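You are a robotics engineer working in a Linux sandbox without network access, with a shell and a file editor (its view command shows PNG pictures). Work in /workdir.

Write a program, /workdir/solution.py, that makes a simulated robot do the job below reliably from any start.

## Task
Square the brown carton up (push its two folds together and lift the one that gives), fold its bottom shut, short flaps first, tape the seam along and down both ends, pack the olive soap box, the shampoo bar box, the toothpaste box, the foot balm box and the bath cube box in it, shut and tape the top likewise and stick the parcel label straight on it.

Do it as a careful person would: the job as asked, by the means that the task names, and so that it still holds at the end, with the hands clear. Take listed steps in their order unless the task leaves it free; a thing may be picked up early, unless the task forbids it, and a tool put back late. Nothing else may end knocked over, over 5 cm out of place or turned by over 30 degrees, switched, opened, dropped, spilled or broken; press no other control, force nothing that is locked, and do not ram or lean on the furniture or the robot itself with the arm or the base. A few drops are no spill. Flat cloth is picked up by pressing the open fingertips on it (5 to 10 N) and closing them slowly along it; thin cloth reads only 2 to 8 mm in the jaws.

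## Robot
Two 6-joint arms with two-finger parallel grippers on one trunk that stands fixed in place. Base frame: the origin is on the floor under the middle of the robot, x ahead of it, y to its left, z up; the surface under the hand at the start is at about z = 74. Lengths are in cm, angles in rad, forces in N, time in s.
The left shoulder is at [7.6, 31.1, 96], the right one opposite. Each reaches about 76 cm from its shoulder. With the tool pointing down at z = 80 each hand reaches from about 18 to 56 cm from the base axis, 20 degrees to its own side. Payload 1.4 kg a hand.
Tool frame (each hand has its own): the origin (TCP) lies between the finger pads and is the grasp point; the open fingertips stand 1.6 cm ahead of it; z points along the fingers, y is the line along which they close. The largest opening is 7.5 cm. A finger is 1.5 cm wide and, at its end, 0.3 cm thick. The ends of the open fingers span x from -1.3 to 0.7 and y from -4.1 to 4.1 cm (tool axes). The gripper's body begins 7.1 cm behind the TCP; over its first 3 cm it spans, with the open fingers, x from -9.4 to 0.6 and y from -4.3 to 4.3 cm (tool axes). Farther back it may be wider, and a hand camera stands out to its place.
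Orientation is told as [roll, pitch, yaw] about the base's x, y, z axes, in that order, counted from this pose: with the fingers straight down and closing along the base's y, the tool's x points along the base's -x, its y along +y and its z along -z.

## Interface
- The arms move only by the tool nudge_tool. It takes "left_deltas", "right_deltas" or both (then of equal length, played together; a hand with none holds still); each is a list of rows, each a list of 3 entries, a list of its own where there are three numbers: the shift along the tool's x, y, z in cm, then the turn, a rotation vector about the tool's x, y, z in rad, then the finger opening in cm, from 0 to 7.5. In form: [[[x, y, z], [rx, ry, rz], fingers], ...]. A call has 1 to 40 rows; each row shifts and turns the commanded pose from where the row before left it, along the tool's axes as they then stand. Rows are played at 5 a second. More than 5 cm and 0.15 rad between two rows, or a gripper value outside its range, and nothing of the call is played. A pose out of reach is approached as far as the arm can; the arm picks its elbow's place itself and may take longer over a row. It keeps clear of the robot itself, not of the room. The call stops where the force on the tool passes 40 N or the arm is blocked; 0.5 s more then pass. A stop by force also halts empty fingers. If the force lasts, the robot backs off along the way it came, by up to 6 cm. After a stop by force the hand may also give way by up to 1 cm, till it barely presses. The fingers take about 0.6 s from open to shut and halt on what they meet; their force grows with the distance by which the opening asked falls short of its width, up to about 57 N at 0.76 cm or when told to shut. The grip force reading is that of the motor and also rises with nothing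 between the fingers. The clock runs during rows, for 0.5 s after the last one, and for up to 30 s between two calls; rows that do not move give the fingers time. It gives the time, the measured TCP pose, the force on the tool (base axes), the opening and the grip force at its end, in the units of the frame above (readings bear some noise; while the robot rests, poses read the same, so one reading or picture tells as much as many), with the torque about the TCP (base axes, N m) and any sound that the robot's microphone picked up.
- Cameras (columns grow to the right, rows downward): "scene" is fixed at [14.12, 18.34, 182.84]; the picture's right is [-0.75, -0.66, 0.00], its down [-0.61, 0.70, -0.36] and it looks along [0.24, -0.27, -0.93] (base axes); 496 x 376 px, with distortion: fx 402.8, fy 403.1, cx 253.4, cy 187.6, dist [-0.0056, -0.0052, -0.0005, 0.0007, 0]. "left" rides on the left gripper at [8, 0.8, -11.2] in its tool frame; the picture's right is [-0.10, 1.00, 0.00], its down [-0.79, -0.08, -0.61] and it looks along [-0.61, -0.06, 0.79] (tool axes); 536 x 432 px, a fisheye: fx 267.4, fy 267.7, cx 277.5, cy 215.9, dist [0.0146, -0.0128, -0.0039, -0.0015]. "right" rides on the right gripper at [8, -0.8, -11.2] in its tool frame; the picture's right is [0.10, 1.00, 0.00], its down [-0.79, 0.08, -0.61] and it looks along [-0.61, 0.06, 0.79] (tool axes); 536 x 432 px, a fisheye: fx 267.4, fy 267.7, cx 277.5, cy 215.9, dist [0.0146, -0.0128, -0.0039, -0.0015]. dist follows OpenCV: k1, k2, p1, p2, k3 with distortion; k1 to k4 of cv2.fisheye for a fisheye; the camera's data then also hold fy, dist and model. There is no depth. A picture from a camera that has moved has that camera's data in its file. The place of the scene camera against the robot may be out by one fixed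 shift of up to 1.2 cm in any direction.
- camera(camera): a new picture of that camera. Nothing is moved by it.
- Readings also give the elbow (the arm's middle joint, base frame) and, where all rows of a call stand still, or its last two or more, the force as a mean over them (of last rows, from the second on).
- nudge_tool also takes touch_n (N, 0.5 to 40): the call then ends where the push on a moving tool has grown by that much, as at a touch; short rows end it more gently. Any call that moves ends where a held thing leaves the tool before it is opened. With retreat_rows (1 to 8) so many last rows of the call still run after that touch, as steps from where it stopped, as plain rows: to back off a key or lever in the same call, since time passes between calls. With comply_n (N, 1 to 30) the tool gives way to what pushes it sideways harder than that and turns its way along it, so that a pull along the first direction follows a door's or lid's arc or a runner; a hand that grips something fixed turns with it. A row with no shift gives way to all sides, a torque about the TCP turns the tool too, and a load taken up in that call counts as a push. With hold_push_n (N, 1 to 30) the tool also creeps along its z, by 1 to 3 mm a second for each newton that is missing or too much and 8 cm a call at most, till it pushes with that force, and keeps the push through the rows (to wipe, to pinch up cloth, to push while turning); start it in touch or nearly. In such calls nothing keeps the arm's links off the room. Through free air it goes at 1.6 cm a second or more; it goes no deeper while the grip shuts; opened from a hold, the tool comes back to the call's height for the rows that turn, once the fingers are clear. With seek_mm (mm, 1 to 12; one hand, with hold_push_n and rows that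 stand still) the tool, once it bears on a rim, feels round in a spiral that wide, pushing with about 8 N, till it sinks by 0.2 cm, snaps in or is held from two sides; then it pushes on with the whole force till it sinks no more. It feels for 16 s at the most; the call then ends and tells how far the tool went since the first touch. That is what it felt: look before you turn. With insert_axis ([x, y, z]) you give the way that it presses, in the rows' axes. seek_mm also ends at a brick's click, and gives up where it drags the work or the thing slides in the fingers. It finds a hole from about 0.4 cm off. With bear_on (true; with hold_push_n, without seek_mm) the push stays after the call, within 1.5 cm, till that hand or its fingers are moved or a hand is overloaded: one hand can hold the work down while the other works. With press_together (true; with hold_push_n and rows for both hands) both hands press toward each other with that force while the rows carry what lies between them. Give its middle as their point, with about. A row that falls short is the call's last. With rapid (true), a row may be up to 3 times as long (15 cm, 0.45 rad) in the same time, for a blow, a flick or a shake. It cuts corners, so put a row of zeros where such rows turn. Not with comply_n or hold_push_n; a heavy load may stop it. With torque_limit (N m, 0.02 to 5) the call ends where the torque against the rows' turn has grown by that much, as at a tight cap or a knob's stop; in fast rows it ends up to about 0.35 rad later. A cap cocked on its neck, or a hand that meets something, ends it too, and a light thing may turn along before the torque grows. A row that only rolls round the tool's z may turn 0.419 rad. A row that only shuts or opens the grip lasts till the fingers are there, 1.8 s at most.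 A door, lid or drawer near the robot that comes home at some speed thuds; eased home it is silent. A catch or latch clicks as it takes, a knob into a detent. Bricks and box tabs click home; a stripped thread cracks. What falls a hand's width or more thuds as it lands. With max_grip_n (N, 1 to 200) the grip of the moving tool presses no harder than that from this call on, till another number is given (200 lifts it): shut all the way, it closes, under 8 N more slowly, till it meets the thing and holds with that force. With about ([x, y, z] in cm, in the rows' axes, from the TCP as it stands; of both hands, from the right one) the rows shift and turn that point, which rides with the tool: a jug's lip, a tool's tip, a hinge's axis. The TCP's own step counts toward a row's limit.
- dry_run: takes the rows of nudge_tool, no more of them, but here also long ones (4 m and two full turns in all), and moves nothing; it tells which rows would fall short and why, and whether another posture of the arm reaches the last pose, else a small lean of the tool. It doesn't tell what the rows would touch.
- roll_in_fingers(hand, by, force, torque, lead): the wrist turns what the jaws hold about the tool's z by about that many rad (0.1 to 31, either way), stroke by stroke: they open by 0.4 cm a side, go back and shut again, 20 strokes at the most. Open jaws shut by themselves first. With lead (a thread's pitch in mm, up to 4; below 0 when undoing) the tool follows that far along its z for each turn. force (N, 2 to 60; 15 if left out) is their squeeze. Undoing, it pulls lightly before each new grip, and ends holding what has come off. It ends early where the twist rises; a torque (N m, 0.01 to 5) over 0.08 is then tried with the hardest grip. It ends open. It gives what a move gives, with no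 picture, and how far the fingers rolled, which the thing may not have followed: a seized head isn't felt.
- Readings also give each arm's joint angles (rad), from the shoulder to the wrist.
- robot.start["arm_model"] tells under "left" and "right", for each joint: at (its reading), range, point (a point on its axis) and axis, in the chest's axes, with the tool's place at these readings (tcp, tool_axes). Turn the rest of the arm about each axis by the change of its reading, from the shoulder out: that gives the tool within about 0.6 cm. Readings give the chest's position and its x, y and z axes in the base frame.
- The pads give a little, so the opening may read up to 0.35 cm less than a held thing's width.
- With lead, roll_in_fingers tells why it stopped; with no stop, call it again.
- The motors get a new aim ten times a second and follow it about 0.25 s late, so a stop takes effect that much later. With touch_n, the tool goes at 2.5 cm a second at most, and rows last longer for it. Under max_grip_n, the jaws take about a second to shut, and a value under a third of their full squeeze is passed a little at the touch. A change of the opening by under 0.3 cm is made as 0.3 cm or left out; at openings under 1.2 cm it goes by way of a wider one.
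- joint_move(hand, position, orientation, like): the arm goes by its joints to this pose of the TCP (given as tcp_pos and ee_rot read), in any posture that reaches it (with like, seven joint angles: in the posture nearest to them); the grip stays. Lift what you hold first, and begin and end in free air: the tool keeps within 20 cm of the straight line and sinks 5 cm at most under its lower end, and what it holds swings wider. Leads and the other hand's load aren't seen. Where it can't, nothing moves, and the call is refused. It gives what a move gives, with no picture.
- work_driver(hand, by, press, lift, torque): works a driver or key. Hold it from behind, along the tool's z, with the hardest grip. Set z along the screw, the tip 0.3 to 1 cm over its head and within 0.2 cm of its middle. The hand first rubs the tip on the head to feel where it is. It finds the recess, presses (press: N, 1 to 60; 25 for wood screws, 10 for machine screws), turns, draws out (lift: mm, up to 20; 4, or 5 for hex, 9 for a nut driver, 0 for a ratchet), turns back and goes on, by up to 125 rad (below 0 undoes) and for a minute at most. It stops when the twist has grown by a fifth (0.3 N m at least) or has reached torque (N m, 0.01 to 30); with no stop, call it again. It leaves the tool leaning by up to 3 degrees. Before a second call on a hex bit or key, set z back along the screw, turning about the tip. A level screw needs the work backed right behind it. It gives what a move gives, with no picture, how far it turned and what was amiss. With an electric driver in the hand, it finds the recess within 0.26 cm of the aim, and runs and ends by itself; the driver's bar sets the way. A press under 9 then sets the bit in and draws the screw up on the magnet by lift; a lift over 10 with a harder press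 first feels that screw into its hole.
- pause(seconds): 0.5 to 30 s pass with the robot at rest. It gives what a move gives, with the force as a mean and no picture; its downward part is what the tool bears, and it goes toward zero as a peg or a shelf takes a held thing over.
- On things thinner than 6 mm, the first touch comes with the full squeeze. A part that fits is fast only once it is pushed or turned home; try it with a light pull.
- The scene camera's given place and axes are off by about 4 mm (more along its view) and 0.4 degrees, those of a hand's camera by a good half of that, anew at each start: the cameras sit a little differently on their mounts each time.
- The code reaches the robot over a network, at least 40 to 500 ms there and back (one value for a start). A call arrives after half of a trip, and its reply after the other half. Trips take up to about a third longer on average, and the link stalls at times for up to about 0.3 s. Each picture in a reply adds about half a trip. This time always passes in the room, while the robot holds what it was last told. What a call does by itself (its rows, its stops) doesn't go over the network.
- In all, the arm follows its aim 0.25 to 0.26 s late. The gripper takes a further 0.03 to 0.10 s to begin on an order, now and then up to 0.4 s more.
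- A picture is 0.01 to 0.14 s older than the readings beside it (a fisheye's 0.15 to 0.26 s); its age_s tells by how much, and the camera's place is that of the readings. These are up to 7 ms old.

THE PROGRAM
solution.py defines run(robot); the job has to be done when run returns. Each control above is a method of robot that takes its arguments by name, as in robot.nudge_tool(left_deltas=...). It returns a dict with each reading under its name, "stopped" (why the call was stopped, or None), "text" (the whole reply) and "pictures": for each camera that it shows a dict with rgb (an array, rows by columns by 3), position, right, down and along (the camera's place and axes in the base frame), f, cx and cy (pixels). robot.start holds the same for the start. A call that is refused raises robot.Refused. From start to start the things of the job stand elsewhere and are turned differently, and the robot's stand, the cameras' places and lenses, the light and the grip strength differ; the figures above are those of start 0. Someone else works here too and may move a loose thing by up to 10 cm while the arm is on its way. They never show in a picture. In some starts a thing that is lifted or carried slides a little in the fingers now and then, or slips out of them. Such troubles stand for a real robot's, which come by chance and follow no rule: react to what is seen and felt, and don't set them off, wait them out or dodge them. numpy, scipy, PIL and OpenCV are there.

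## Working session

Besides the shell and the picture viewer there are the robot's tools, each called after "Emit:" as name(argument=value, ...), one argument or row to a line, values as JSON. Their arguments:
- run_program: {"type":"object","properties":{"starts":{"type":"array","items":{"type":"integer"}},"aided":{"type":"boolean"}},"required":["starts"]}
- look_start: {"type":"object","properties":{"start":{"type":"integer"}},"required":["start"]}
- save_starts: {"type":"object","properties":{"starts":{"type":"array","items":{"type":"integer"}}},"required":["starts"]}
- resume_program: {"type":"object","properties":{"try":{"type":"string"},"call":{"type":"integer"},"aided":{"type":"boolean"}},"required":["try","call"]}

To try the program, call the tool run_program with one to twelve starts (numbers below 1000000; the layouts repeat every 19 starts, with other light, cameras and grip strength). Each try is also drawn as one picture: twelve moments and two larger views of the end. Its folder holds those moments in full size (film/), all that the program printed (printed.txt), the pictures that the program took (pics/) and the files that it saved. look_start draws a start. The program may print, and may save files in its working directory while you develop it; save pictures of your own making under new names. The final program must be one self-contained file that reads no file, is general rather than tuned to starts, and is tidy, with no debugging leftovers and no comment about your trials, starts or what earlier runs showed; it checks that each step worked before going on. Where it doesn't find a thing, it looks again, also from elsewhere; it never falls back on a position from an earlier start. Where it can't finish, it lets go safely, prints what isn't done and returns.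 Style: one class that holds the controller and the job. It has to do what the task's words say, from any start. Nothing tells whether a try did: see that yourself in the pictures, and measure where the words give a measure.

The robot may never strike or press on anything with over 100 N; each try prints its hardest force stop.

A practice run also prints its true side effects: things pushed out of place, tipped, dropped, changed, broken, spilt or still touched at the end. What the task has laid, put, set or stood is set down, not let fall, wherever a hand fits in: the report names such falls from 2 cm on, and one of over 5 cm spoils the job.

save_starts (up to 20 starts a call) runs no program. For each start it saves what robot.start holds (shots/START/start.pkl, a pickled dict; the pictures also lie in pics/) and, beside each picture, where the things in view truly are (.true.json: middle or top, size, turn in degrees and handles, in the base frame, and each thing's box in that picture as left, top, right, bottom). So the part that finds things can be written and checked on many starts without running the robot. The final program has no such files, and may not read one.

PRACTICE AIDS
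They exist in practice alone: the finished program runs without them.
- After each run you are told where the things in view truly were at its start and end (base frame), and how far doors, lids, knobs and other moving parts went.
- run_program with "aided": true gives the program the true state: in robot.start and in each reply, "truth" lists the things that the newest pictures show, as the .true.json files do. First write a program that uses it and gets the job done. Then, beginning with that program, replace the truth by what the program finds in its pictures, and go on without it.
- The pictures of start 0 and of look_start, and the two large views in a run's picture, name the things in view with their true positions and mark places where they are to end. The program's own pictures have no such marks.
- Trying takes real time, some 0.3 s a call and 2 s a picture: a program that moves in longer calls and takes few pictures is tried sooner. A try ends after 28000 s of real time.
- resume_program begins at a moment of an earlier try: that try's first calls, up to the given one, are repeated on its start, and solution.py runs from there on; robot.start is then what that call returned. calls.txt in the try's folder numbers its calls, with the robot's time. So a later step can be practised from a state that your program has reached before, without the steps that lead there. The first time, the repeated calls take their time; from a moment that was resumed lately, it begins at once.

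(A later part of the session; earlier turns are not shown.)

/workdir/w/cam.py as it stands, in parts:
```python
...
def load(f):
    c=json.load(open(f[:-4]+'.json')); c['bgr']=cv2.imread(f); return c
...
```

```bash
cd /workdir; cat src/a_head.py src/c_motion.py
```

```text
"""Makes up a flat carton, tapes its bottom, packs five boxes, tapes its top and labels it."""
import itertools
import re
from collections import namedtuple

import cv2
import numpy as np
from scipy import ndimage
from scipy.optimize import least_squares, minimize
from scipy.spatial.transform import Rotation

# ---- the robot (cm, N, rad; angles whose names end in _deg or that go to `turned` are degrees) ----
UP = np.array([0.0, 0.0, 1.0])
AHEAD = np.array([1.0, 0.0, 0.0])
SIDE = {"left": 1.0, "right": -1.0}
OTHER = {"left": "right", "right": "left"}
TOOL_DOWN = np.diag([-1.0, 1.0, -1.0])
LIMITS = np.array([[-2.58, 3.01], [-1.53, 2.05], [0.04, 3.05], [-1.53, 1.53], [0.04, 3.10], [-2.05, 2.05]])
STIFFNESS = np.array([80.0, 80.0, 80.0, 10.0, 10.0, 10.0]) * 100  # N cm / rad
PARKED = np.array([-1.25, -0.1, 1.5, 1.35, 1.57, 0.0])
TIP = np.array([-0.25, 0.0, 1.6])  # between the fingertips, tool axes
TABLE = 74.0

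# A tool pose with the finger opening, and the force that the tool is to put on things at its point `at`.
Aim = namedtuple("Aim", "p R gap push at", defaults=(None,) * 5)
Block = namedtuple("Block", "centre R half")
Load = namedtuple("Load", "balls centre weight")


class Trouble(Exception):
    """A step that could not be done."""


def unit(v):
    v = np.asarray(v, float)
    return v / np.linalg.norm(v, axis=-1, keepdims=True)


def turned(axis, degrees):
    return Rotation.from_rotvec(unit(axis) * np.radians(degrees)).as_matrix()


def rotvec(R):
    return Rotation.from_matrix(R).as_rotvec()


def heading(degrees):
    return np.array([np.cos(np.radians(degrees)), np.sin(np.radians(degrees)), 0.0])


def bearing(v):
    return float(np.degrees(np.arctan2(v[1], v[0])))


def wrapped(degrees, period=360.0):
    return (degrees + period / 2) % period - period / 2


def frame(z, x):
    """Axes with this z, and x as near the given one as can be."""
    z = unit(z)
    x = unit(np.asarray(x, float) - np.dot(x, z) * z)
    return np.column_stack([x, np.cross(z, x), z])


def leaning(toward, degrees, x):
    """Axes of a tool that points down, but by so many degrees toward a level direction."""
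    return frame(unit(toward) * np.sin(np.radians(degrees)) - UP * np.cos(np.radians(degrees)), x)


def fingertip(point, R, gap=None, push=None, at=TIP):
    """The aim that puts the tool's point `at` on `point`."""
    return Aim(np.asarray(point, float) - R @ at, R, gap, push, at)


def dot(a, b):
    return np.sum(a * b, axis=-1)


def inverse_kinematics(hand, p, R):
    """Joint angles for tool poses, and how far they are from any limit (below zero: out of reach)."""
    s = SIDE[hand]
    x, z = R[..., 0], R[..., 2]
    w = p - 4.4 * x - 16.62 * z - np.array([6.0, 30.0 * s, 96.0])
    swing = np.arctan2(w[..., 1], w[..., 0])
    out = np.stack([np.cos(swing), np.sin(swing), 0 * swing], -1)
    pitch = (np.arctan2(dot(z, out), z[..., 2]) + np.pi / 2) % (2 * np.pi) - np.pi / 2
    r = dot(w, out) - 2.0 - 7.4 * np.sin(pitch)
    h = w[..., 2] - 7.4 * np.cos(pitch)
    upper, fore, crank = 26.4, np.hypot(6.0, 24.5), np.arctan2(6.0, 24.5)
    span = np.hypot(r, h)
    bend = np.arccos(np.clip((span ** 2 - upper ** 2 - fore ** 2) / (2 * upper * fore), -1, 1))
    shoulder = np.arctan2(r, h) - np.arctan2(fore * np.sin(bend), upper + fore * np.cos(bend))
    across = np.cos(pitch)[..., None] * out - np.sin(pitch)[..., None] * UP
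    q = np.stack([-s * swing, shoulder, bend + crank, pitch - shoulder - bend - crank,
                  np.arccos(np.clip(-s * dot(z, np.cross(UP, out)), -1, 1)),
                  -s * np.arctan2(dot(np.cross(across, x), z), dot(across, x))], -1)
    margin = np.minimum(q - LIMITS[:, 0], LIMITS[:, 1] - q).min(-1)
    return q, np.minimum(margin, np.minimum((upper + fore - span) / 10, np.sin(q[..., 4]) - 0.12))


def chain(hand, q):
    """Points and axes of the six joints, and the tool's pose, for joint angles."""
    s = SIDE[hand]
    q = np.asarray(q, float)[..., None]
    swing = -s * q[..., 0, :]
    out = np.concatenate([np.cos(swing), np.sin(swing), 0 * swing], -1)
    side = np.cross(UP, out)

    def along(angle):
        return np.sin(angle) * out + np.cos(angle) * UP

    fore = q[..., 1, :] + q[..., 2, :]
    pitch = fore + q[..., 3, :]
    base = np.array([6.0, 30.0 * s, 96.0]) + 0 * out
    shoulder = base + 2 * out
    elbow = shoulder + 26.4 * along(q[..., 1, :])
    knuckle = elbow + 24.5 * along(fore) - 6 * along(fore + np.pi / 2)
    wrist = knuckle + 7.4 * along(pitch)
    across = along(pitch + np.pi / 2)
    z = -s * np.cos(q[..., 4, :]) * side + np.sin(q[..., 4, :]) * along(pitch)
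    x = np.cos(q[..., 5, :]) * across - s * np.sin(q[..., 5, :]) * np.cross(z, across)
    points = np.stack([base, shoulder, elbow, knuckle, wrist, wrist], -2)
    axes = np.stack([-s * UP + 0 * out, side, side, side, -s * across, -s * z], -2)
    return points, axes, wrist + 4.4 * x + 16.62 * z, np.stack([x, np.cross(z, x), z], -1)


def joint_torques(hand, q, point, force):
    points, axes = chain(hand, q)[:2]
    return np.cross(axes, point - points) @ force


def hand_balls(gap):
    """The gripper with its camera as balls (x, y, z, radius) in tool axes."""
    balls = [(-4.4, 0, z, 3.0) for z in (-11.5, -14.5, -17.5)]
    balls += [(x, y, -8.0, 1.6) for x in (-7.9, -5.6, -3.2, -0.9) for y in (-3.3, -1.1, 1.1, 3.3)]
    balls += [(9.0, 0, -11.7, 2.0), (6.0, 0, -13.0, 1.0), (3.5, 0, -14.2, 1.0), (1.0, 0, -15.4, 1.0)]
    for z, back, thick in ((1.3, -1.1, 0.4), (0.2, -1.9, 0.7), (-1.0, -3.0, 1.0), (-2.4, -4.3, 1.5),
                           (-4.0, -5.9, 2.3), (-5.6, -8.6, 3.0)):
        r = thick / 2
        for x in np.linspace(back + r, 0.6 - r, 2 if z > 0 else 3):
            balls += [(x, side * (gap / 2 + r), z, r) for side in (-1, 1)]
    return np.array(balls)


def arm_balls(hand, q, tool):
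    """Centres and radii of balls that cover an arm and what is given in its tool axes."""
    points, axes, p, R = chain(hand, q)
    shoulder, elbow, knuckle, wrist = (points[..., k, :] for k in (1, 2, 3, 4))
    outward = SIDE[hand] * axes[..., 4, :]
    crank = np.cross(unit(knuckle - elbow), axes[..., 2, :])
    links = [(shoulder + (elbow - shoulder) * t, 4.5) for t in (0.4, 0.6, 0.8, 1.0)]
    links += [(elbow + (knuckle - elbow) * t + crank * 5 * (1 - t), 4.0) for t in (0.15, 0.35, 0.55, 0.7, 0.85, 1.0)]
    links += [(wrist, 3.7), (wrist + 4.0 * outward, 3.9), (wrist + 7.0 * outward, 3.9)]
    centres = np.concatenate([np.stack([c for c, _ in links], -2),
                              p[..., None, :] + tool[:, :3] @ np.swapaxes(R, -1, -2)], -2)
    return centres, np.concatenate([[r for _, r in links], tool[:, 3]])


def block_distance(block, points):
    beyond = np.abs((points - block.centre) @ block.R) - block.half
    return np.linalg.norm(np.maximum(beyond, 0), axis=-1) + np.minimum(beyond.max(-1), 0)


class CartonPacker:
    """The controller of the two arms, and the job."""

    def __init__(self, robot):
        self.robot = robot
        self.last = robot.start
        self.random = np.random.default_rng(1)
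        self.held = {hand: None for hand in SIDE}
        self.aim, self.sent = {}, {}
        for hand in SIDE:
            self.take_up(hand, float(self.last[hand + "_finger_gap"]))
        self.blocks = {"robot": [Block(np.array([0.0, 0.0, 80.0]), np.eye(3), np.array([15.0, 40.0, 10.0])),
                                 Block(np.array([-7.0, 0.0, 140.0]), np.eye(3), np.array([5.0, 5.0, 50.0]))]}
        self.start_job()

    # ---------------------------------------------------------------- moving the arms

    def pose(self, hand):
        """The tool's pose as it is read."""
        R = Rotation.from_euler("xyz", self.last[hand + "_ee_rot"]).as_matrix() @ TOOL_DOWN
        return np.array(self.last[hand + "_tcp_pos"], float), R

    def point(self, hand, at=TIP):
        p, R = self.pose(hand)
        return p + R @ at

    def opening(self, hand):
        return float(self.last[hand + "_finger_gap"])

    def take_up(self, hand, gap):
        """Go on from where the hand stands."""
        self.aim[hand] = Aim(*self.pose(hand), gap, np.zeros(3), TIP)
        self.sent[hand] = self.command(hand, self.aim[hand])

    def command(self, hand, aim):
        """The pose to ask for, so that the soft joints give the aim under its push and the held weight."""
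        load = self.held[hand]
        if not load and (aim.push is None or not np.any(aim.push)):
            return aim.p, aim.R
        q = inverse_kinematics(hand, aim.p, aim.R)[0]
        torque = np.zeros(6)
        if aim.push is not None:
            torque += joint_torques(hand, q, aim.p + aim.R @ (TIP if aim.at is None else aim.at), aim.push)
        if load:
            torque += joint_torques(hand, q, aim.p + aim.R @ load.centre, load.weight * UP)
        return chain(hand, q + torque / STIFFNESS)[2:]

    def felt(self, hand, at=TIP):
        """The force that the tool puts on things at its point `at`, from how far the joints have given."""
        p, R = self.pose(hand)
        q = inverse_kinematics(hand, p, R)[0]
        torque = (inverse_kinematics(hand, *self.sent[hand])[0] - q) * STIFFNESS
        load = self.held[hand]
        if load:
            torque -= joint_torques(hand, q, p + R @ load.centre, load.weight * UP)
        trust = 1 / np.array([50.0, 50.0, 50.0, 8.0, 8.0, 8.0])
        levers = joint_torques(hand, q, p + R @ at, np.eye(3))
        return np.linalg.lstsq(levers * trust[:, None], torque * trust, rcond=None)[0]

    def completed(self, hand, path):
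        """The path from the present aim on, with what each aim leaves open filled in."""
        full = [self.aim[hand]]
        for aim in [path] if isinstance(path, Aim) else path:
            before = full[-1]
            full.append(Aim(before.p if aim.p is None else np.asarray(aim.p, float),
                            before.R if aim.R is None else aim.R,
                            before.gap if aim.gap is None else aim.gap,
                            np.zeros(3) if aim.push is None else np.asarray(aim.push, float),
                            before.at if aim.at is None else aim.at))
        return full

    @staticmethod
    def between(a, b, t):
        R = a.R @ Rotation.from_rotvec(rotvec(a.R.T @ b.R) * t).as_matrix()
        point = (1 - t) * (a.p + a.R @ b.at) + t * (b.p + b.R @ b.at)
        return Aim(point - R @ b.at, R, b.gap, (1 - t) * a.push + t * b.push, b.at)

    def move(self, left=None, right=None, step=3.0, turn=0.11, rest=0, **options):
        """Takes one hand or both through their aims, leg by leg together."""
        paths = {hand: self.completed(hand, path) for hand, path in (("left", left), ("right", right))
                 if path is not None}
        legs = max(len(path) for path in paths.values()) - 1
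        counts = np.ones(legs, int)
        for hand, path in paths.items():
            path += [path[-1]] * (legs + 1 - len(path))
            poses = [self.sent[hand]] + [self.command(hand, aim) for aim in path[1:]]
            for k, (a, b) in enumerate(zip(poses, poses[1:])):
                size = max(np.linalg.norm(b[0] - a[0]) / step, np.linalg.norm(rotvec(a[1].T @ b[1])) / turn)
                counts[k] = max(counts[k], int(np.ceil(size - 1e-6)))
        rows = {}
        for hand, path in paths.items():
            aims = [self.between(a, b, (k + 1) / n) for a, b, n in zip(path, path[1:], counts) for k in range(n)]
            rows[hand] = [(aim, self.command(hand, aim)) for aim in aims + [aims[-1]] * rest]
            p, R = (np.array([pose[k] for _, pose in rows[hand]]) for k in (0, 1))
            if inverse_kinematics(hand, p, R)[1].min() < -0.005:
                raise Trouble(f"the {hand} arm does not reach far enough")
        for first in range(0, int(counts.sum()) + rest, 40):
            if self.play({hand: r[first:first + 40] for hand, r in rows.items()}, options):
                return False
        return True

    def play(self, rows, options):
        """One call of the robot. Tells whether it ended early."""
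        deltas = {}
        for hand, steps in rows.items():
            p, R = self.sent[hand]
            deltas[hand + "_deltas"] = []
            for aim, (next_p, next_R) in steps:
                shift, twist = R.T @ (next_p - p), rotvec(R.T @ next_R)
                shift *= min(1.0, 4.95 / max(np.linalg.norm(shift), 1e-9))
                twist *= min(1.0, 0.149 / max(np.linalg.norm(twist), 1e-9))
                deltas[hand + "_deltas"].append([shift.tolist(), twist.tolist(), float(aim.gap)])
                p, R = p + R @ shift, R @ Rotation.from_rotvec(twist).as_matrix()
            self.aim[hand], self.sent[hand] = steps[-1][0], (p, R)
        self.last = self.robot.nudge_tool(**deltas, **options)
        short = "out of reach" in self.last["text"]
        if short or self.last["stopped"]:
            for hand in rows:
                self.take_up(hand, self.aim[hand].gap)
        if short:
            raise Trouble("a move fell short: " + re.search(r".*out of reach.*", self.last["text"]).group())
        return bool(self.last["stopped"])

    def wait(self, seconds):
        self.last = self.robot.pause(seconds=seconds)

    def fingers(self, hand, gap, rest=3, **options):
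        self.move(**{hand: self.aim[hand]._replace(gap=gap)}, rest=rest, **options)

    def shifted(self, hand, by, gap=None):
        """The present aim, shifted and without its push."""
        return Aim(self.aim[hand].p + by, self.aim[hand].R, gap)

    # ---------------------------------------------------------------- keeping clear of things

    def tool_balls(self, hand, gap=None):
        load = self.held[hand]
        if load:
            return np.vstack([hand_balls(self.opening(hand)), load.balls])
        return hand_balls(self.aim[hand].gap if gap is None else gap)

    def joints(self, hand):
        return inverse_kinematics(hand, self.aim[hand].p, self.aim[hand].R)[0]

    def arms_apart(self, hand, q, other_q, gap=None):
        mine, my_radii = arm_balls(hand, q, self.tool_balls(hand, gap))
        its, its_radii = arm_balls(OTHER[hand], other_q, self.tool_balls(OTHER[hand]))
        squares = (dot(mine, mine)[..., :, None] + dot(its, its)[..., None, :]
                   - 2 * mine @ np.swapaxes(its, -1, -2))
        return (np.sqrt(np.maximum(squares, 0)) - my_radii[:, None] - its_radii).min((-1, -2)) - 1.5

    def clearance(self, hand, q, gap=None, ignore=()):
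        """The least distance of the arm at these joint angles from the table, the things and the robot."""
        centres, radii = arm_balls(hand, q, self.tool_balls(hand, gap))
        distance = np.full(centres.shape[:-1], 99.0) if "table" in ignore else centres[..., 2] - TABLE
        for name, blocks in self.blocks.items():
            if name not in ignore:
                for block in blocks:
                    distance = np.minimum(distance, block_distance(block, centres))
        least = (distance - radii).min(-1)
        own = np.linalg.norm(centres[..., 13:, None, :] - centres[..., None, :8, :], axis=-1)
        least = np.minimum(least, (own - radii[13:, None] - radii[:8]).min((-1, -2)) + 1.0)
        if "arm" not in ignore:
            least = np.minimum(least, self.arms_apart(hand, q, self.joints(OTHER[hand]), gap))
        return least

    def rate(self, hand, aims, ignore=(), gap=None):
        """How well the arm reaches all these aims (rad), and how clear it keeps there (cm)."""
        p, R = np.array([aim.p for aim in aims]), np.array([aim.R for aim in aims])
        q, reach = inverse_kinematics(hand, p, R)
        reach = reach.min()
        if len(q) > 1 and np.abs(np.diff(q[:, 3:], axis=0)).max() > 2.0:
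            reach = -1.0
        if reach < 0.02:
            return reach, -99.0
        if any(aim.push is not None for aim in aims):
            poses = [self.command(hand, aim) for aim in aims]
            reach = min(reach, inverse_kinematics(hand, *(np.array(x) for x in zip(*poses)))[1].min())
        return reach, self.clearance(hand, q, aims[0].gap if gap is None else gap, ignore).min()

    def choose(self, hand, options, ignore=(), need=0.3, enough=2.5, what="its work"):
        """Of options (cost, aims, ...), the one that is best reached and keeps clear."""
        best, best_score = None, -np.inf
        for option in sorted(options, key=lambda o: o[0]):
            if -option[0] <= best_score:
                break
            reach, clear = self.rate(hand, option[1], ignore)
            score = -option[0] - 4 * max(0.2 - reach, 0) - 0.5 * max(enough - clear, 0)
            if reach > 0.03 and clear >= need and score > best_score:
                best, best_score = option, score
        if best is None:
            raise Trouble(f"the {hand} hand has no way to {what}")
        return best

    def route(self, hand, goal, gap, ignore):
        """Joint angles of a free way from where the arm is to the goal."""
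        start = self.joints(hand)
        at_ends = self.clearance(hand, np.array([start, goal]), gap, ignore)

        def line(a, b):
            return np.linspace(a, b, int(np.abs(b - a).max() / 0.04) + 2)

        def free(a, b):
            q = line(a, b)
            off = np.abs(q[:, None] - np.array([start, goal])).max(-1)
            need = np.minimum(3.0, (at_ends - 0.3 + 4 * off).min(-1))
            return bool(np.all(self.clearance(hand, q, gap, ignore) >= need))

        if free(start, goal):
            return line(start, goal)
        low = np.maximum(LIMITS[:, 0] + 0.05, [-1.6, -0.9, 0.3, -9, 0.3, -9])
        high = np.minimum(LIMITS[:, 1] - 0.05, [1.3, 1.2, 2.4, 9, 2.8, 9])
        trees = [[(start, None)], [(goal, None)]]
        for k in range(1500):
            tree, facing = trees[k % 2], trees[1 - k % 2]
            target = self.random.uniform(low, high)
            if k % 4 < 2:
                near = tree[self.random.integers(len(tree))][0]
                target = np.clip(near + self.random.normal([0, -0.25, -0.1, 0.1, 0, 0], 0.25), low, high)
            parent = min(tree, key=lambda node: np.linalg.norm(node[0] - target))
            q = parent[0] + (target - parent[0]) * min(1.0, 0.7 / np.linalg.norm(target - parent[0]))
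            if not free(parent[0], q):
                continue
            tree.append((q, parent))
            across = min(facing, key=lambda node: np.linalg.norm(node[0] - q))
            if free(q, across[0]):
                halves = []
                for node in (tree[-1], across)[::1 if k % 2 == 0 else -1]:
                    halves.append([])
                    while node:
                        halves[-1].append(node[0])
                        node = node[1]
                way = np.vstack([line(a, b)[:-1] for a, b in itertools.pairwise(halves[0][::-1] + halves[1])] + [goal])
                for _ in range(30):
                    a, b = sorted(self.random.integers(len(way), size=2))
                    if b > a + 2 and free(way[a], way[b]):
                        way = np.vstack([way[:a], line(way[a], way[b]), way[b + 1:]])
                return way
        raise Trouble(f"the {hand} arm finds no free way")

    def paced(self, hand, way, count=None):
        """So many joint angles along a way that the tool goes evenly, a row each."""
        p, R = chain(hand, way)[2:]
        turns = np.linalg.norm(rotvec(np.swapaxes(R[:-1], 1, 2) @ R[1:]), axis=1)
        sizes = np.maximum.reduce([np.linalg.norm(np.diff(p, axis=0), axis=1) / 3.8, turns / 0.125,
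                                   np.abs(np.diff(way, axis=0)).max(1) / 0.2])
        gone = np.concatenate([[0], np.cumsum(sizes + 1e-6)])
        marks = np.linspace(0, gone[-1], (count or int(gone[-1]) + 1) + 1)[1:]
        return np.column_stack([np.interp(marks, gone, angles) for angles in way.T])

    def travel(self, left=None, right=None, ignore=(), rest=0):
        """Takes one hand or both through free air to their aims."""
        aims = {hand: self.completed(hand, aim)[-1] for hand, aim in (("left", left), ("right", right))
                if aim is not None}
        goals = {}
        for hand, aim in aims.items():
            goals[hand], reach = inverse_kinematics(hand, aim.p, aim.R)
            if reach < 0:
                raise Trouble(f"the {hand} arm does not reach far enough")
        gaps = {hand: max(aim.gap, self.aim[hand].gap) for hand, aim in aims.items()}
        both = len(aims) == 2
        ways = {hand: self.route(hand, goals[hand], gaps[hand], tuple(ignore) + ("arm",) * both) for hand in aims}
        count = max(len(self.paced(hand, way)) for hand, way in ways.items())
        ways = {hand: self.paced(hand, way, count) for hand, way in ways.items()}
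        if both:
            apart = self.arms_apart("left", ways["left"], ways["right"])
            if apart.min() < min(3.0, apart[0] - 0.3, apart[-1] - 0.3):
                order = sorted(aims, key=lambda h: -self.arms_apart(h, goals[h], self.joints(OTHER[h])))
                for hand in order:
                    self.travel(**{hand: aims[hand]}, ignore=ignore, rest=rest)
                return
        paths = {hand: [Aim(p, R, aims[hand].gap, None, np.zeros(3)) for p, R in zip(*chain(hand, way)[2:])]
                 for hand, way in ways.items()}
        if not self.move(**paths, step=4.9, turn=0.148, rest=rest):
            raise Trouble("an arm met something on its way")

    def park(self, *hands):
        self.travel(**{hand: Aim(*chain(hand, PARKED)[2:]) for hand in hands or SIDE})
```

```bash
cd /workdir; cat src/e_job.py src/dev.py w/e11.py w/e12.py build.py
```

```text
    # ---------------------------------------------------------------- the job

    def start_job(self):
        pass

    def square_up(self, origin, u, truth):
        v = np.cross(UP, u)

        def at(x, z):
            return origin + x * u + z * UP

        def prop(pitch):
            R = leaning(u, 20, -v) @ turned([0, 1, 0], -pitch)
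            return lambda x, z, push=None: fingertip(at(x, z), R, 0.0, push)

        def lifter(pitch):
            def axes(angle):
                return leaning(u, np.interp(angle, [15, 90], [10, 32]), -v) @ turned([0, 1, 0], -pitch)

            def low(x, z, push=None):
                return fingertip(at(x, z), axes(0), 0.0, push)

            def arc(angle, press, drive):
                R, spoke = axes(angle), turned(v, -angle) @ u
                face = TIP + np.array([0, -0.5 * np.sign(R[:, 1] @ u), -1.2])
                return fingertip(at(11.5, 0.4) + 16.3 * spoke, R, 0.0, -press * spoke + drive * np.cross(spoke, v), face)
            return low, arc

        pitches = (0, 10, 20, 30, -10, -20)
        hold = self.choose("left", [(abs(p) / 30, [a(-13.5, 6), a(-11.7, 0, 22 * u)], a) for p in pitches for a in [prop(p)]], ("table", "carton"))[2]
        _, _, low, arc = self.choose("right", [
            (abs(p) / 30, [low(29.5, 6), low(27.7, 3, -22 * u)] + [arc(a, 5, 1.5) for a in (30, 60, 90, 120, 150)], low, arc)
            for p in pitches for low, arc in [lifter(p)]], ("table", "carton", "arm"))
        self.travel(left=hold(-13.5, 6), right=low(29.5, 6))
        self.move(left=[hold(-13, 0.5), hold(-13, 0, -1.5 * UP), hold(-11.7, 0, 3 * u - 1.5 * UP), hold(-11.7, 0, 10 * u - 1.5 * UP), hold(-11.7, 0, 22 * u - 1.5 * UP)],
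                  right=[low(29, 0.5), low(29, 0, -UP), low(27.7, 0, -3 * u - UP), low(27.7, 1.5, -10 * u), low(27.5, 3, -22 * u - 2 * UP)], step=1.5)
        truth("", "scene")
        for angle, press in ((20, 14), (30, 9), (45, 6), (60, 5), (75, 5), (90, 5)):
            aim = arc(angle, press, 1.5)
            self.move(left=hold(-11.7, 0, -(aim.push @ u) * u - 1.5 * UP), right=aim, step=1.5)
            truth(angle); self.say("right", at=aim.at)
        self.move(left=[hold(-14, 2), hold(-30, 12)])
        for angle in (105, 120, 135, 150):
            self.move(right=arc(angle, 5, 1.5), step=1.5)
            truth(angle); self.say("right", at=aim.at)
        truth("", "scene")
        self.move(right=[arc(angle, 2, 0) for angle in (135, 120, 105, 92)], step=1.5)
        truth("back")
        self.move(right=self.shifted("right", 4 * u + 3 * UP), step=2)
        truth("released", "scene")

# ---------------------------------------------------------------- development only
import base64, pickle, traceback, zlib


def F(v, n=1):
    return "(" + " ".join(f"{x:.{n}f}" for x in np.ravel(v)) + ")"


class Counting:
    def __init__(self, robot, n):
        self.robot, self.n, self.start, self.Refused = robot, n, robot.start, robot.Refused
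        self.truth = robot.start.get("truth")

    def __getattr__(self, name):
        def call(**k):
            r = getattr(self.robot, name)(**k)
            self.n += 1
            self.truth = r.get("truth")
            return r
        return call


class Dev(CartonPacker):
    T = None

    def say(self, hand, label="", at=TIP):
        p, R = self.pose(hand)
        a = self.aim[hand]
        print(f"[{self.robot.n}] {label} {hand[0]} at={F(p + R @ at)} e={F(p + R @ at - a.p - a.R @ at)} f={F(self.felt(hand, at))} g={self.opening(hand)} {self.last['stopped'] or ''}")

    def truth(self, label="", cam=None, quiet=False):
        if cam:
            self.robot.camera(camera=cam)
        if self.robot.truth is None:
            return {}
        T = {t["name"].replace("brown carton ", ""): t for t in self.robot.truth}
        self.T = dict(self.T or {}, **T)
        s = " ".join("".join(w[0] for w in k.split()) + f"={t['now']:.0f}" for k, t in sorted(T.items()) if "now" in t)
        c = T.get("brown carton")
        if not quiet:
            print(f"  T{self.robot.n}", label, s, (c["centre"], c["yaw"], c["tilt"]) if c else "")
        return T

    def mark(self, name):
        state = {k: v for k, v in self.__dict__.items() if k not in ("robot", "last")}
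        plain = lambda o: (type(o).__name__, [plain(x) for x in o]) if hasattr(o, "_fields") else ("dict", {k: plain(v) for k, v in o.items()}) if isinstance(o, dict) else (type(o).__name__, [plain(x) for x in o]) if isinstance(o, (list, tuple)) else ("raw", o)
        with open(f"state_{name}.pkl", "wb") as f:
            pickle.dump((self.robot.n, name, plain(state), {k: v for k, v in self.last.items() if k not in ("pictures", "truth")}), f)
        print(f"== {name} call {self.robot.n} t={self.last['time_s']:.0f}")


def revive(x):
    kind, v = x
    if kind == "raw":
        return v
    if kind == "dict":
        return {k: revive(w) for k, w in v.items()}
    items = [revive(w) for w in v]
    return items if kind == "list" else tuple(items) if kind == "tuple" else globals()[kind](*items)


def make(robot, cls):
    if STATE:
        n, name, state, last = pickle.loads(zlib.decompress(base64.b64decode(STATE)))
        c = cls.__new__(cls)
        c.robot, c.last = Counting(robot, n), last
        c.__dict__.update(revive(state))
        return c, name
    return cls(Counting(robot, 0)), None

def run(robot):
    c, stage = make(robot, Dev)
    t = [t for t in robot.start["truth"] if t["name"] == "brown carton"][0]
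    c.square_up(np.array(t["centre"][:2] + [74.0]), heading(t["yaw"]), c.truth)
    c.park()
    T = c.truth("", "scene")
    for k, t in T.items():
        if "box" not in k: print(k, t.get("centre"), t.get("pivot"), t.get("yaw"))
    c.mark("squared")

def run(robot):
    c, stage = make(robot, Dev)
    c.truth(quiet=True)
    def poses(ll, lr, pitch):
        t = c.T["brown carton"]
        o, u = np.array(t["centre"][:2] + [74.0]), heading(t["yaw"])
        v = np.cross(UP, u)
        return (lambda x, z: o + x * u + z * UP), u, leaning(u, ll, -v) @ turned([0, 1, 0], -pitch), leaning(-u, lr, -v) @ turned([0, 1, 0], -pitch)
    at, u, RL, RR = poses(15, 15, 0)
    c.travel(left=fingertip(at(-13.5, 3), RL, 0.0), right=fingertip(at(29.5, 3), RR, 0.0))
    c.truth("", "scene")
    for ll, lr, pitch, hl, hr in TRIALS:
        at, u, RL, RR = poses(ll, lr, pitch)
        c.move(left=[fingertip(at(-13, 2), RL), fingertip(at(-13, 0), RL, push=-2 * UP)], right=[fingertip(at(29, 2), RR), fingertip(at(29, 0), RR, push=-2 * UP)], step=1.5)
        zl, zr = c.point("left")[2] - 74, c.point("right")[2] - 74
        dl = -1.5 * UP * (hl == 0); dr = -1.0 * UP * (hr == 0)
        c.move(left=[fingertip(at(-13, zl + hl), RL, push=dl), fingertip(at(-11.7, zl + hl), RL, push=dl + 3 * u)], right=[fingertip(at(29, zr + hr), RR, push=dr), fingertip(at(27.7, zr + hr), RR, push=dr - 3 * u)], step=0.7)
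        out = [f"floor {zl:.2f} {zr:.2f} at {c.point('left')[2]-74-zl:.2f} {c.point('right')[2]-74-zr:.2f}"]
        def note():
            T = c.truth(quiet=True)
            k = [T[n]["now"] if n == "left wall" or n == "right wall" else 180 - T[n]["now"] for n in ("left wall", "right wall", "back wall") if n in T]
            out.append(f"{k[0] if k else -1:.0f}/{T['brown carton']['tilt']} z{c.point('right')[2]-74:.1f}")
            return k[0]
        for f, z in ((10, 2), (15, 2.5), (22, 3)):
            line = unit(at(27.5, z + 0.5) - at(-11.5, 0))
            c.move(left=fingertip(at(-11.7, zl + hl), RL, push=f * u + dl), right=fingertip(at(27.5, zr + hr + z), RR, push=-f * line), step=1.5)
            if note() > 6:
                break
        c.move(left=fingertip(at(-11.7, 0.1), RL, push=u), right=fingertip(at(27.7, 0.6), RR, push=-u), step=2.5)
        back = (np.array([44, -5, 74]) - at(0, 0)) @ u
        c.move(left=[fingertip(at(-11.5 + max(back, 0) + 0.5, 0.1), RL), fingertip(at(-13.5, 1), RL)], right=[fingertip(at(30 + max(back, 0), 0.8), RR), fingertip(at(30, 2), RR)], step=2.5)
        k = note()
        print(ll, lr, pitch, hl, hr, out)
        if k > 4:
            break

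TRIALS = [(20, lr, 0, 0, 0) for lr in (-15, -8, 0, 8)] + [(ll, -8, 0, 0, 0) for ll in (10, 28)] + [(20, lr, 0, 0, 0.5) for lr in (-15, -5)] + [(20, lr, 0, 0, 1.0) for lr in (-5, 10, 20)] + [(20, 20, 0, 0, h) for h in (0.8, 0.9, 1.1, 1.2)]
"""usage: build.py extra.py [state.pkl]   (dev build)  |  build.py final"""
import sys, glob, base64, zlib, pickle
parts = sorted(glob.glob('/workdir/src/[a-y]_*.py'))
s = "".join(open(p).read() for p in parts)
if sys.argv[1] == 'final':
    s += open('/workdir/src/z_run.py').read()
else:
    st = ''
    if len(sys.argv) > 2:
        raw = open(sys.argv[2], 'rb').read()
        st = base64.b64encode(zlib.compress(raw)).decode()
        print('resume at call', pickle.loads(raw)[:2])
    s += open('/workdir/src/dev.py').read() + f"\nSTATE = '{st}'\n" + open(sys.argv[1]).read()
compile(s, 'solution.py', 'exec')
open('/workdir/solution.py', 'w').write(s)
```

View /workdir/start0/pics/000_scene.png

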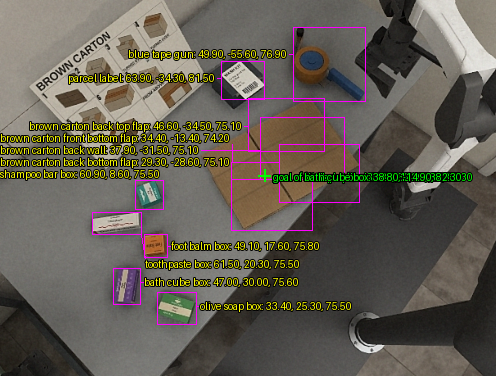

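View /workdir/w/board.png

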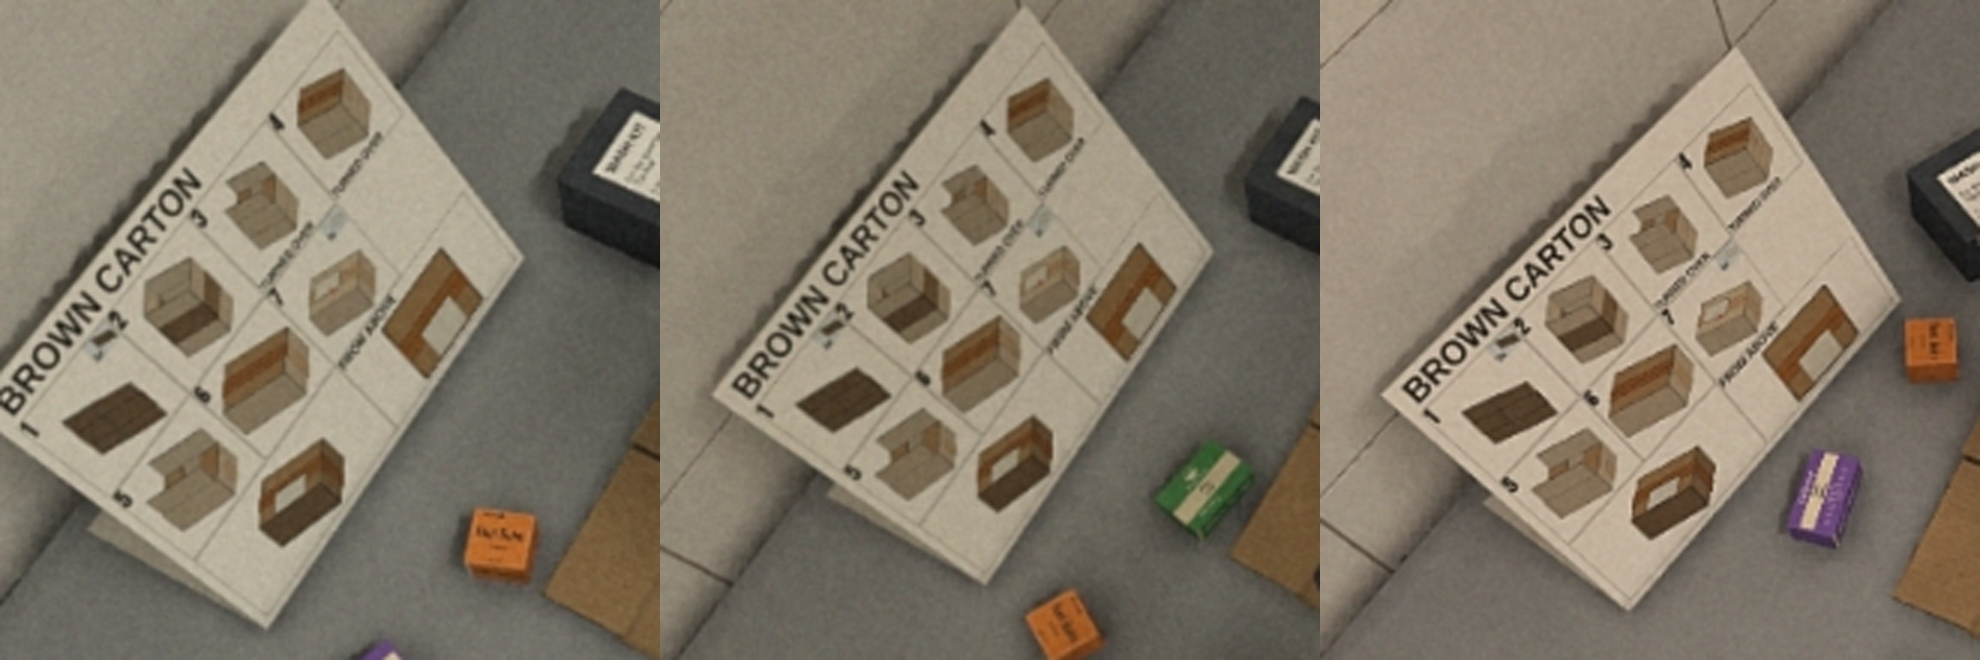

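```bash
cd /workdir; cat runs/020_start17/printed.txt; cat runs/019_start17/printed.txt; cat w/e5.py; cat runs/006_start17/printed.txt | head -60; python3 -c "
import json
for t in json.load(open('shots/17/pics/000_scene.true.json')) if False else []: print(t)
"; ls shots/17 shots/17/pics
```

```text
  T3  bbf=0 bw=178 fbf=0 ftf=0 lbf=0 ltf=0 lw=2 ([43.9, -7.2, 74.9], -91.0, 3)
  T4 20 bbf=0 bw=178 fbf=0 ftf=0 lbf=0 ltf=0 lw=2 ([43.9, -7.1, 75.3], -91.0, 6)
[4]  r at=(42.9 -33.6 79.0) e=(-1.1 0.2 -1.0) f=(0.0 13.1 0.5) g=0.0 
  T5 30 bbf=0 btf=0 bw=178 fbf=0 ftf=0 lbf=0 ltf=0 lw=2 ([43.9, -7.0, 76.2], -91.0, 10)
[5]  r at=(43.0 -33.2 81.8) e=(-1.0 -0.6 -0.8) f=(0.1 10.4 -0.2) g=0.0 
  T6 45 bbf=0 btf=0 bw=178 fbf=0 ftf=0 lbf=0 ltf=0 lw=2 ([44.0, -6.2, 77.3], -91.0, 16)
[6]  r at=(43.1 -31.7 85.5) e=(-0.9 -1.7 -0.4) f=(-0.2 9.6 -0.6) g=0.0 
  T7 60 bbf=0 btf=0 bw=178 fbf=0 ftf=0 lbf=0 ltf=0 lw=2 ([44.1, -5.0, 78.3], -91.0, 21)
[7]  r at=(43.0 -29.6 88.9) e=(-1.0 -3.0 0.4) f=(0.1 10.0 -3.1) g=0.0 
  T8 75 bbf=0 btf=0 bw=178 fbf=0 ftf=0 lbf=0 ltf=0 lw=2 ([44.0, -4.4, 79.2], -92.0, 26)
[8]  r at=(42.5 -27.9 91.8) e=(-1.5 -5.2 1.7) f=(0.5 13.2 -6.3) g=0.0 
  T9 90 bbf=0 btf=0 bw=178 fbf=0 ftf=0 lbf=0 ltf=0 lw=2 ([44.1, -4.0, 80.1], -91.0, 31)
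[9]  r at=(42.7 -26.3 94.5) e=(-1.3 -7.8 3.8) f=(0.0 17.7 -9.6) g=0.0 
  T11 105 bbf=-1 btf=-0 bw=178 fbf=0 ftf=-0 lbf=0 ltf=0 lw=2 ([43.7, 5.7, 76.3], -90.0, 5)
[11]  r at=(43.5 -13.9 88.6) e=(-0.5 0.4 -1.5) f=(-0.2 -0.1 -0.3) g=0.0 
  T12 120 bbf=-1 btf=-0 bw=178 fbf=0 ftf=-0 lbf=0 ltf=0 lw=2 ([43.7, 5.7, 76.3], -90.0, 5)
[12]  r at=(43.4 -10.7 87.0) e=(-0.6 -0.3 -1.5) f=(-0.1 -0.1 0.1) g=0.0 
  T13 135 bbf=-1 btf=-0 bw=178 fbf=0 ftf=-0 lbf=0 ltf=0 lw=2 ([43.7, 5.7, 76.3], -90.0, 5)
[13]  r at=(43.3 -8.0 84.6) e=(-0.7 -1.1 -1.4) f=(-0.1 -0.3 0.2) g=0.0 
  T14 150 bbf=-1 btf=-0 bw=178 fbf=0 ftf=-0 lbf=0 ltf=0 lw=2 ([43.7, 5.7, 76.3], -90.0, 5)
[14]  r at=(43.4 -6.2 81.5) e=(-0.6 -1.9 -1.0) f=(-0.3 -0.4 0.3) g=0.0 
  T15  bbf=-1 btf=-0 bw=178 fbf=0 ftf=-0 lbf=0 ltf=0 lw=2 ([43.7, 5.7, 76.3], -90.0, 5)
  T16 back bbf=-1 btf=-0 bw=178 fbf=0 ftf=-0 lbf=0 ltf=0 lw=2 ([43.7, 5.7, 76.3], -90.0, 5)
  T18 released bbf=-1 btf=-0 bw=178 fbf=0 ftf=-0 lbf=0 ltf=0 lw=2 ([43.7, 5.7, 76.3], -90.0, 5)
  T20   ([43.7, 5.7, 76.3], -90.0, 5)
brown carton [43.7, 5.7, 76.3] None -90.0
inside None None -90.0
parcel label [66.0, -35.0, 81.5] None -90.0
== squared call 20 t=30
  T2  bbf=0 btf=0 bw=178 fbf=0 lbf=0 ltf=0 lw=2 ([44.0, -7.0, 74.2], -90.0, 0)
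20 -15 0 0 0 ['floor -0.10 -0.20 at 0.08 -0.03', '2/2 z1.3', '9/0 z1.8', '2/0 z1.6']
20 -8 0 0 0 ['floor -0.13 -0.10 at 0.06 -0.01', '2/2 z1.5', '2/3 z1.9', '12/0 z2.7', '2/0 z1.4']
20 0 0 0 0 ['floor -0.08 -0.10 at 0.07 0.02', '2/2 z1.5', '2/3 z2.0', '11/0 z2.6', '2/0 z1.4']
20 8 0 0 0 ['floor -0.11 -0.02 at 0.08 0.08', '2/2 z1.6', '2/3 z2.0', '2/4 z2.6', '2/0 z1.5']
10 -8 0 0 0 ['floor -0.06 -0.16 at 0.05 0.01', '2/2 z1.3', '2/3 z1.9', '2/4 z2.3', '2/0 z1.4']
28 -8 0 0 0 ['floor -0.20 -0.17 at 0.04 -0.00', '2/2 z1.4', '2/3 z1.7', '12/0 z2.6', '2/0 z1.5']
20 -15 0 0 0.5 ['floor -0.14 -0.21 at 0.06 0.09', '2/3 z1.7', '2/3 z2.1', '13/0 z2.8', '2/0 z1.4']
20 -5 0 0 0.5 ['floor -0.13 -0.16 at 0.09 0.12', '2/3 z1.9', '2/4 z2.3', '14/0 z3.1', '2/0 z1.5']
20 -5 0 0 1.0 ['floor -0.17 -0.19 at 0.07 0.57', '2/3 z2.3', '2/4 z2.7', '14/0 z3.6', '2/0 z1.4']
20 10 0 0 1.0 ['floor -0.15 0.02 at 0.03 0.69', '2/3 z2.6', '2/4 z3.1', '13/0 z3.7', '2/0 z1.5']
20 20 0 0 1.0 ['floor -0.15 0.68 at 0.05 0.76', '2/0 z4.4', '2/0 z5.6', '2/0 z7.4', '2/0 z1.6']
Traceback (most recent call last):
  File "solution.py", line 594, in run
    c.move(left=fingertip(at(-11.7, zl + hl), RL, push=f * u + dl), right=fingertip(at(27.5, zr + hr + z), RR, push=-f * line), step=1.5)
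    ~~~~~~^^^^^^^^^^^^^^^^^^^^^^^^^^^^^^^^^^^^^^^^^^^^^^^^^^^^^^^^^^^^^^^^^^^^^^^^^^^^^^^^^^^^^^^^^^^^^^^^^^^^^^^^^^^^^^^^^^^^^^^^^^^^^^^
  File "solution.py", line 260, in move
    raise Trouble(f"the {hand} arm does not reach far enough")
<run_path>.Trouble: the right arm does not reach far enough

def run(robot):
    c = Dev(robot)
    t = [t for t in robot.start["truth"] if t["name"] == "brown carton"][0]
    a = np.radians(t["yaw"])
    u = np.array([np.cos(a), np.sin(a), 0]); v = np.cross(UP, u)
    o = np.array(t["centre"][:2] + [74.0])
    P = lambda x, y, z: o + x * u + y * v + z * UP
    RL, RR = lean(u, 48, -v), lean(-u, 42, -v)
    c.to(left=tip(P(-13.5, 0, 12), RL, 0.0), right=tip(P(29.5, 0, 12), RR, 0.0))
    c.go(left=tip(P(-13.5, 0, -0.2), RL), right=tip(P(29.5, 0, -0.2), RR), step=2)
    c.truth()
    c.go(left=tip(P(-9.5, 0, -0.2), RL), right=tip(P(25.5, 0, -0.2), RR), step=1)
    c.truth()
    for th, r in ((10, 14), (20, 13.5), (35, 12.5), (50, 12), (70, 12), (90, 12), (100, 12)):
        th = np.radians(th)
        c.go(right=tip(P(11.5 + r * np.cos(th), 0, r * np.sin(th)), RR), step=1)
        c.truth()
    c.go(right=tip(P(17, 0, 12), RR), step=1); c.truth(label="released")
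    c.go(right=tip(P(24, 0, 12), RR), step=1); c.truth(label="released")
    robot.pause(seconds=10); c.truth(label="10s")
    for x in (6, 2):
        c.go(right=tip(P(x, 0, 11), RR), step=1); c.say("left"); c.truth(label="over")
        c.go(right=tip(P(22, 0, 12), RR), step=1); c.truth(label="released")
    c.truth(None, "no pic")
[1] l p=(43.7 7.8 87.2) e=(-0.0 0.1 0.1) re=(0.4 -0.2 0.1) F=(-4.0 0.6 0.6) g=0.0 
[1] r p=(43.7 -37.5 87.2) e=(-0.0 0.0 0.0) re=(-0.5 0.2 0.2) F=(-6.3 3.2 -0.2) g=0.0 
[2] l p=(44.1 7.6 75.5) e=(0.4 -0.1 0.7) re=(-0.1 -0.9 -0.0) F=(-1.7 1.3 4.5) g=0.0 
[2] r p=(44.1 -37.5 76.9) e=(0.3 0.1 1.9) re=(0.6 -0.5 -0.2) F=(1.8 -0.4 6.5) g=0.0 
   T3  bbf=0 btf=0 bw=178 fbf=0 lbf=0 ltf=0 lw=2 ([44.0, -7.0, 74.2], -90.0, 0) ('in', [39.5, -7.0, 82.3], -90.0)
[4] l p=(43.9 5.2 75.1) e=(0.2 1.5 0.2) re=(0.8 0.7 1.3) F=(-2.5 6.3 4.8) g=0.0 
[4] r p=(44.6 -35.8 76.4) e=(0.9 -2.2 1.5) re=(-1.7 -2.7 -1.5) F=(3.0 -9.6 6.8) g=0.0 
   T5  bbf=0 btf=0 bw=178 fbf=0 lbf=0 ltf=0 lw=2 ([44.1, -7.4, 74.2], -90.0, 0) ('in', [39.6, -7.4, 82.3], -90.0)
[6] r p=(44.3 -35.8 76.6) e=(0.5 -2.4 -1.0) re=(-3.6 -2.1 -0.4) F=(2.0 -6.9 -0.8) g=0.0 
   T7  bbf=0 btf=0 bw=178 fbf=0 lbf=0 ltf=0 lw=2 ([44.0, -7.4, 74.2], -90.0, 0) ('in', [39.5, -7.4, 82.3], -90.0)
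[8] r p=(44.6 -35.5 78.6) e=(0.9 -3.3 -1.2) re=(-5.4 -3.6 -0.1) F=(2.2 -8.3 -1.0) g=0.0 
   T9  bbf=0 btf=0 bw=177 fbf=0 lbf=0 ltf=0 lw=3 ([44.1, -7.4, 74.6], -90.0, 2) ('in', [39.6, -7.1, 82.8], -90.0)
[10] r p=(45.2 -34.5 81.1) e=(1.4 -4.7 -1.3) re=(-8.3 -5.2 -0.3) F=(1.8 -12.1 0.0) g=0.0 
   T11  bbf=0 btf=0 bw=162 fbf=0 lbf=0 ltf=0 lw=18 ([44.3, -7.3, 74.2], -89.0, 0) ('in', [39.8, -7.4, 82.3], -89.0)
[12] r p=(45.7 -33.1 83.7) e=(2.0 -5.8 -0.7) re=(-10.0 -6.8 -1.0) F=(1.4 -14.1 2.3) g=0.0 
   T13  bbf=0 btf=0 bw=151 fbf=0 lbf=0 ltf=0 lw=29 ([44.4, -7.1, 74.2], -88.0, 0) ('in', [39.9, -7.3, 82.3], -88.0)
[14] r p=(46.1 -29.5 87.6) e=(2.4 -5.9 1.2) re=(-10.1 -7.9 -2.3) F=(0.3 -17.2 14.1) g=0.0 
   T15  bbf=0 btf=0 bw=133 fbf=0 ftf=0 lbf=0 ltf=0 lw=47 ([44.4, -6.8, 74.2], -87.0, 0) ('in', [39.9, -7.1, 82.3], -87.0)
[16] r p=(44.1 -19.4 88.1) e=(0.4 0.1 0.9) re=(1.5 -1.2 -0.8) F=(-3.4 -0.2 0.8) g=0.0 
   T17  bw=90 fbf=0 ftf=0 lbf=0 ltf=0 lw=90 rbf=-0 rtf=-0 ([43.2, -7.9, 76.3], -89.0, 9) ('in', [38.6, -6.7, 84.3], -89.0)
[18] r p=(44.1 -18.9 86.8) e=(0.4 -1.4 -0.2) re=(-2.0 -0.6 -0.8) F=(2.7 -6.2 2.6) g=0.0 
   T19  bw=120 ftf=0 lbf=0 ltf=0 lw=60 rbf=-0 rtf=-0 rw=60 ([43.1, -7.1, 79.2], -89.0, 25) ('in', [38.5, -3.9, 86.6], -89.0)
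[20] r p=(43.6 -25.2 86.9) e=(-0.1 -0.2 -0.3) re=(-1.1 0.1 0.1) F=(-2.0 0.6 0.2) g=0.0 
   T21 released bbf=0 btf=0 bw=129 fbf=0 ftf=0 lbf=0 ltf=0 lw=51 ([43.4, -8.0, 76.9], -88.0, 13) ('in', [38.7, -6.3, 84.8], -88.0)
[22] r p=(43.8 -32.0 87.2) e=(0.0 0.1 -0.0) re=(-0.0 -0.4 -0.0) F=(-1.9 1.0 0.0) g=0.0 
   T23 released bbf=0 btf=0 bw=133 fbf=1 ftf=0 lbf=0 ltf=0 lw=47 ([43.4, -8.3, 74.2], -88.0, 0) ('in', [38.9, -8.4, 82.4], -88.0)
   T24 10s bbf=0 btf=0 bw=133 fbf=1 ftf=0 lbf=0 ltf=0 lw=47 ([43.4, -8.3, 74.2], -88.0, 0) ('in', [38.9, -8.5, 82.3], -88.0)
[25] r p=(44.2 -16.2 85.7) e=(0.5 -2.1 -0.5) re=(-3.3 -0.4 -1.4) F=(0.4 -6.5 1.6) g=0.0 
[25] l p=(44.0 4.9 75.0) e=(0.3 1.2 0.1) re=(1.3 0.2 1.3) F=(-1.6 4.8 1.1) g=0.0 
   T26 over bw=61 ftf=0 lbf=0 ltf=1 lw=119 rbf=-0 rtf=1 rw=119 ([43.1, -8.5, 74.5], -91.0, 2) ('in', [38.6, -8.7, 82.7], -91.0)
[27] r p=(43.7 -29.9 87.2) e=(-0.0 0.2 0.1) re=(0.1 -0.2 0.0) F=(-1.8 0.9 -0.7) g=0.0 
   T28 released bbf=0 btf=0 bw=125 fbf=1 ftf=0 lbf=0 ltf=1 lw=55 ([42.9, -8.3, 74.2], -90.0, 0) ('in', [38.5, -8.3, 82.3], -90.0)
[29] r p=(44.0 -13.9 85.1) e=(0.2 -3.8 -1.1) re=(-6.9 0.3 -2.5) F=(0.7 -10.5 1.5) g=0.0 
[29] l p=(44.4 5.4 75.0) e=(0.6 1.7 0.1) re=(1.3 0.3 2.1) F=(-1.0 9.0 -1.0) g=0.0 
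   T30 over bw=45 ftf=0 lbf=0 ltf=2 lw=135 rbf=-0 rtf=1 rw=135 ([43.0, -8.7, 75.4], -92.0, 6) ('in', [38.6, -9.4, 83.5], -92.0)
[31] r p=(43.8 -29.9 87.3) e=(0.1 0.2 0.1) re=(0.3 -0.2 -0.1) F=(-2.3 0.5 -0.4) g=0.0 
   T32 released btf=-0 bw=103 fbf=1 ftf=0 lbf=0 ltf=1 lw=77 rbf=-0 ([42.6, -8.7, 74.2], -92.0, 0) ('in', [38.1, -8.6, 82.3], -92.0)
   T32 no pic fbf=1 ftf=0 lbf=0 ltf=1 lw=77 rbf=-0 rtf=1 rw=77 ([42.6, -8.7, 74.2], -92.0, 0) ('in', [38.1, -8.6, 82.3], -92.0)
shots/17:
pics
start.pkl

shots/17/pics:
000_left.json
000_left.png
000_left.true.json
000_right.json
000_right.png
000_right.true.json
000_scene.json
000_scene.png
000_scene.true.json
```

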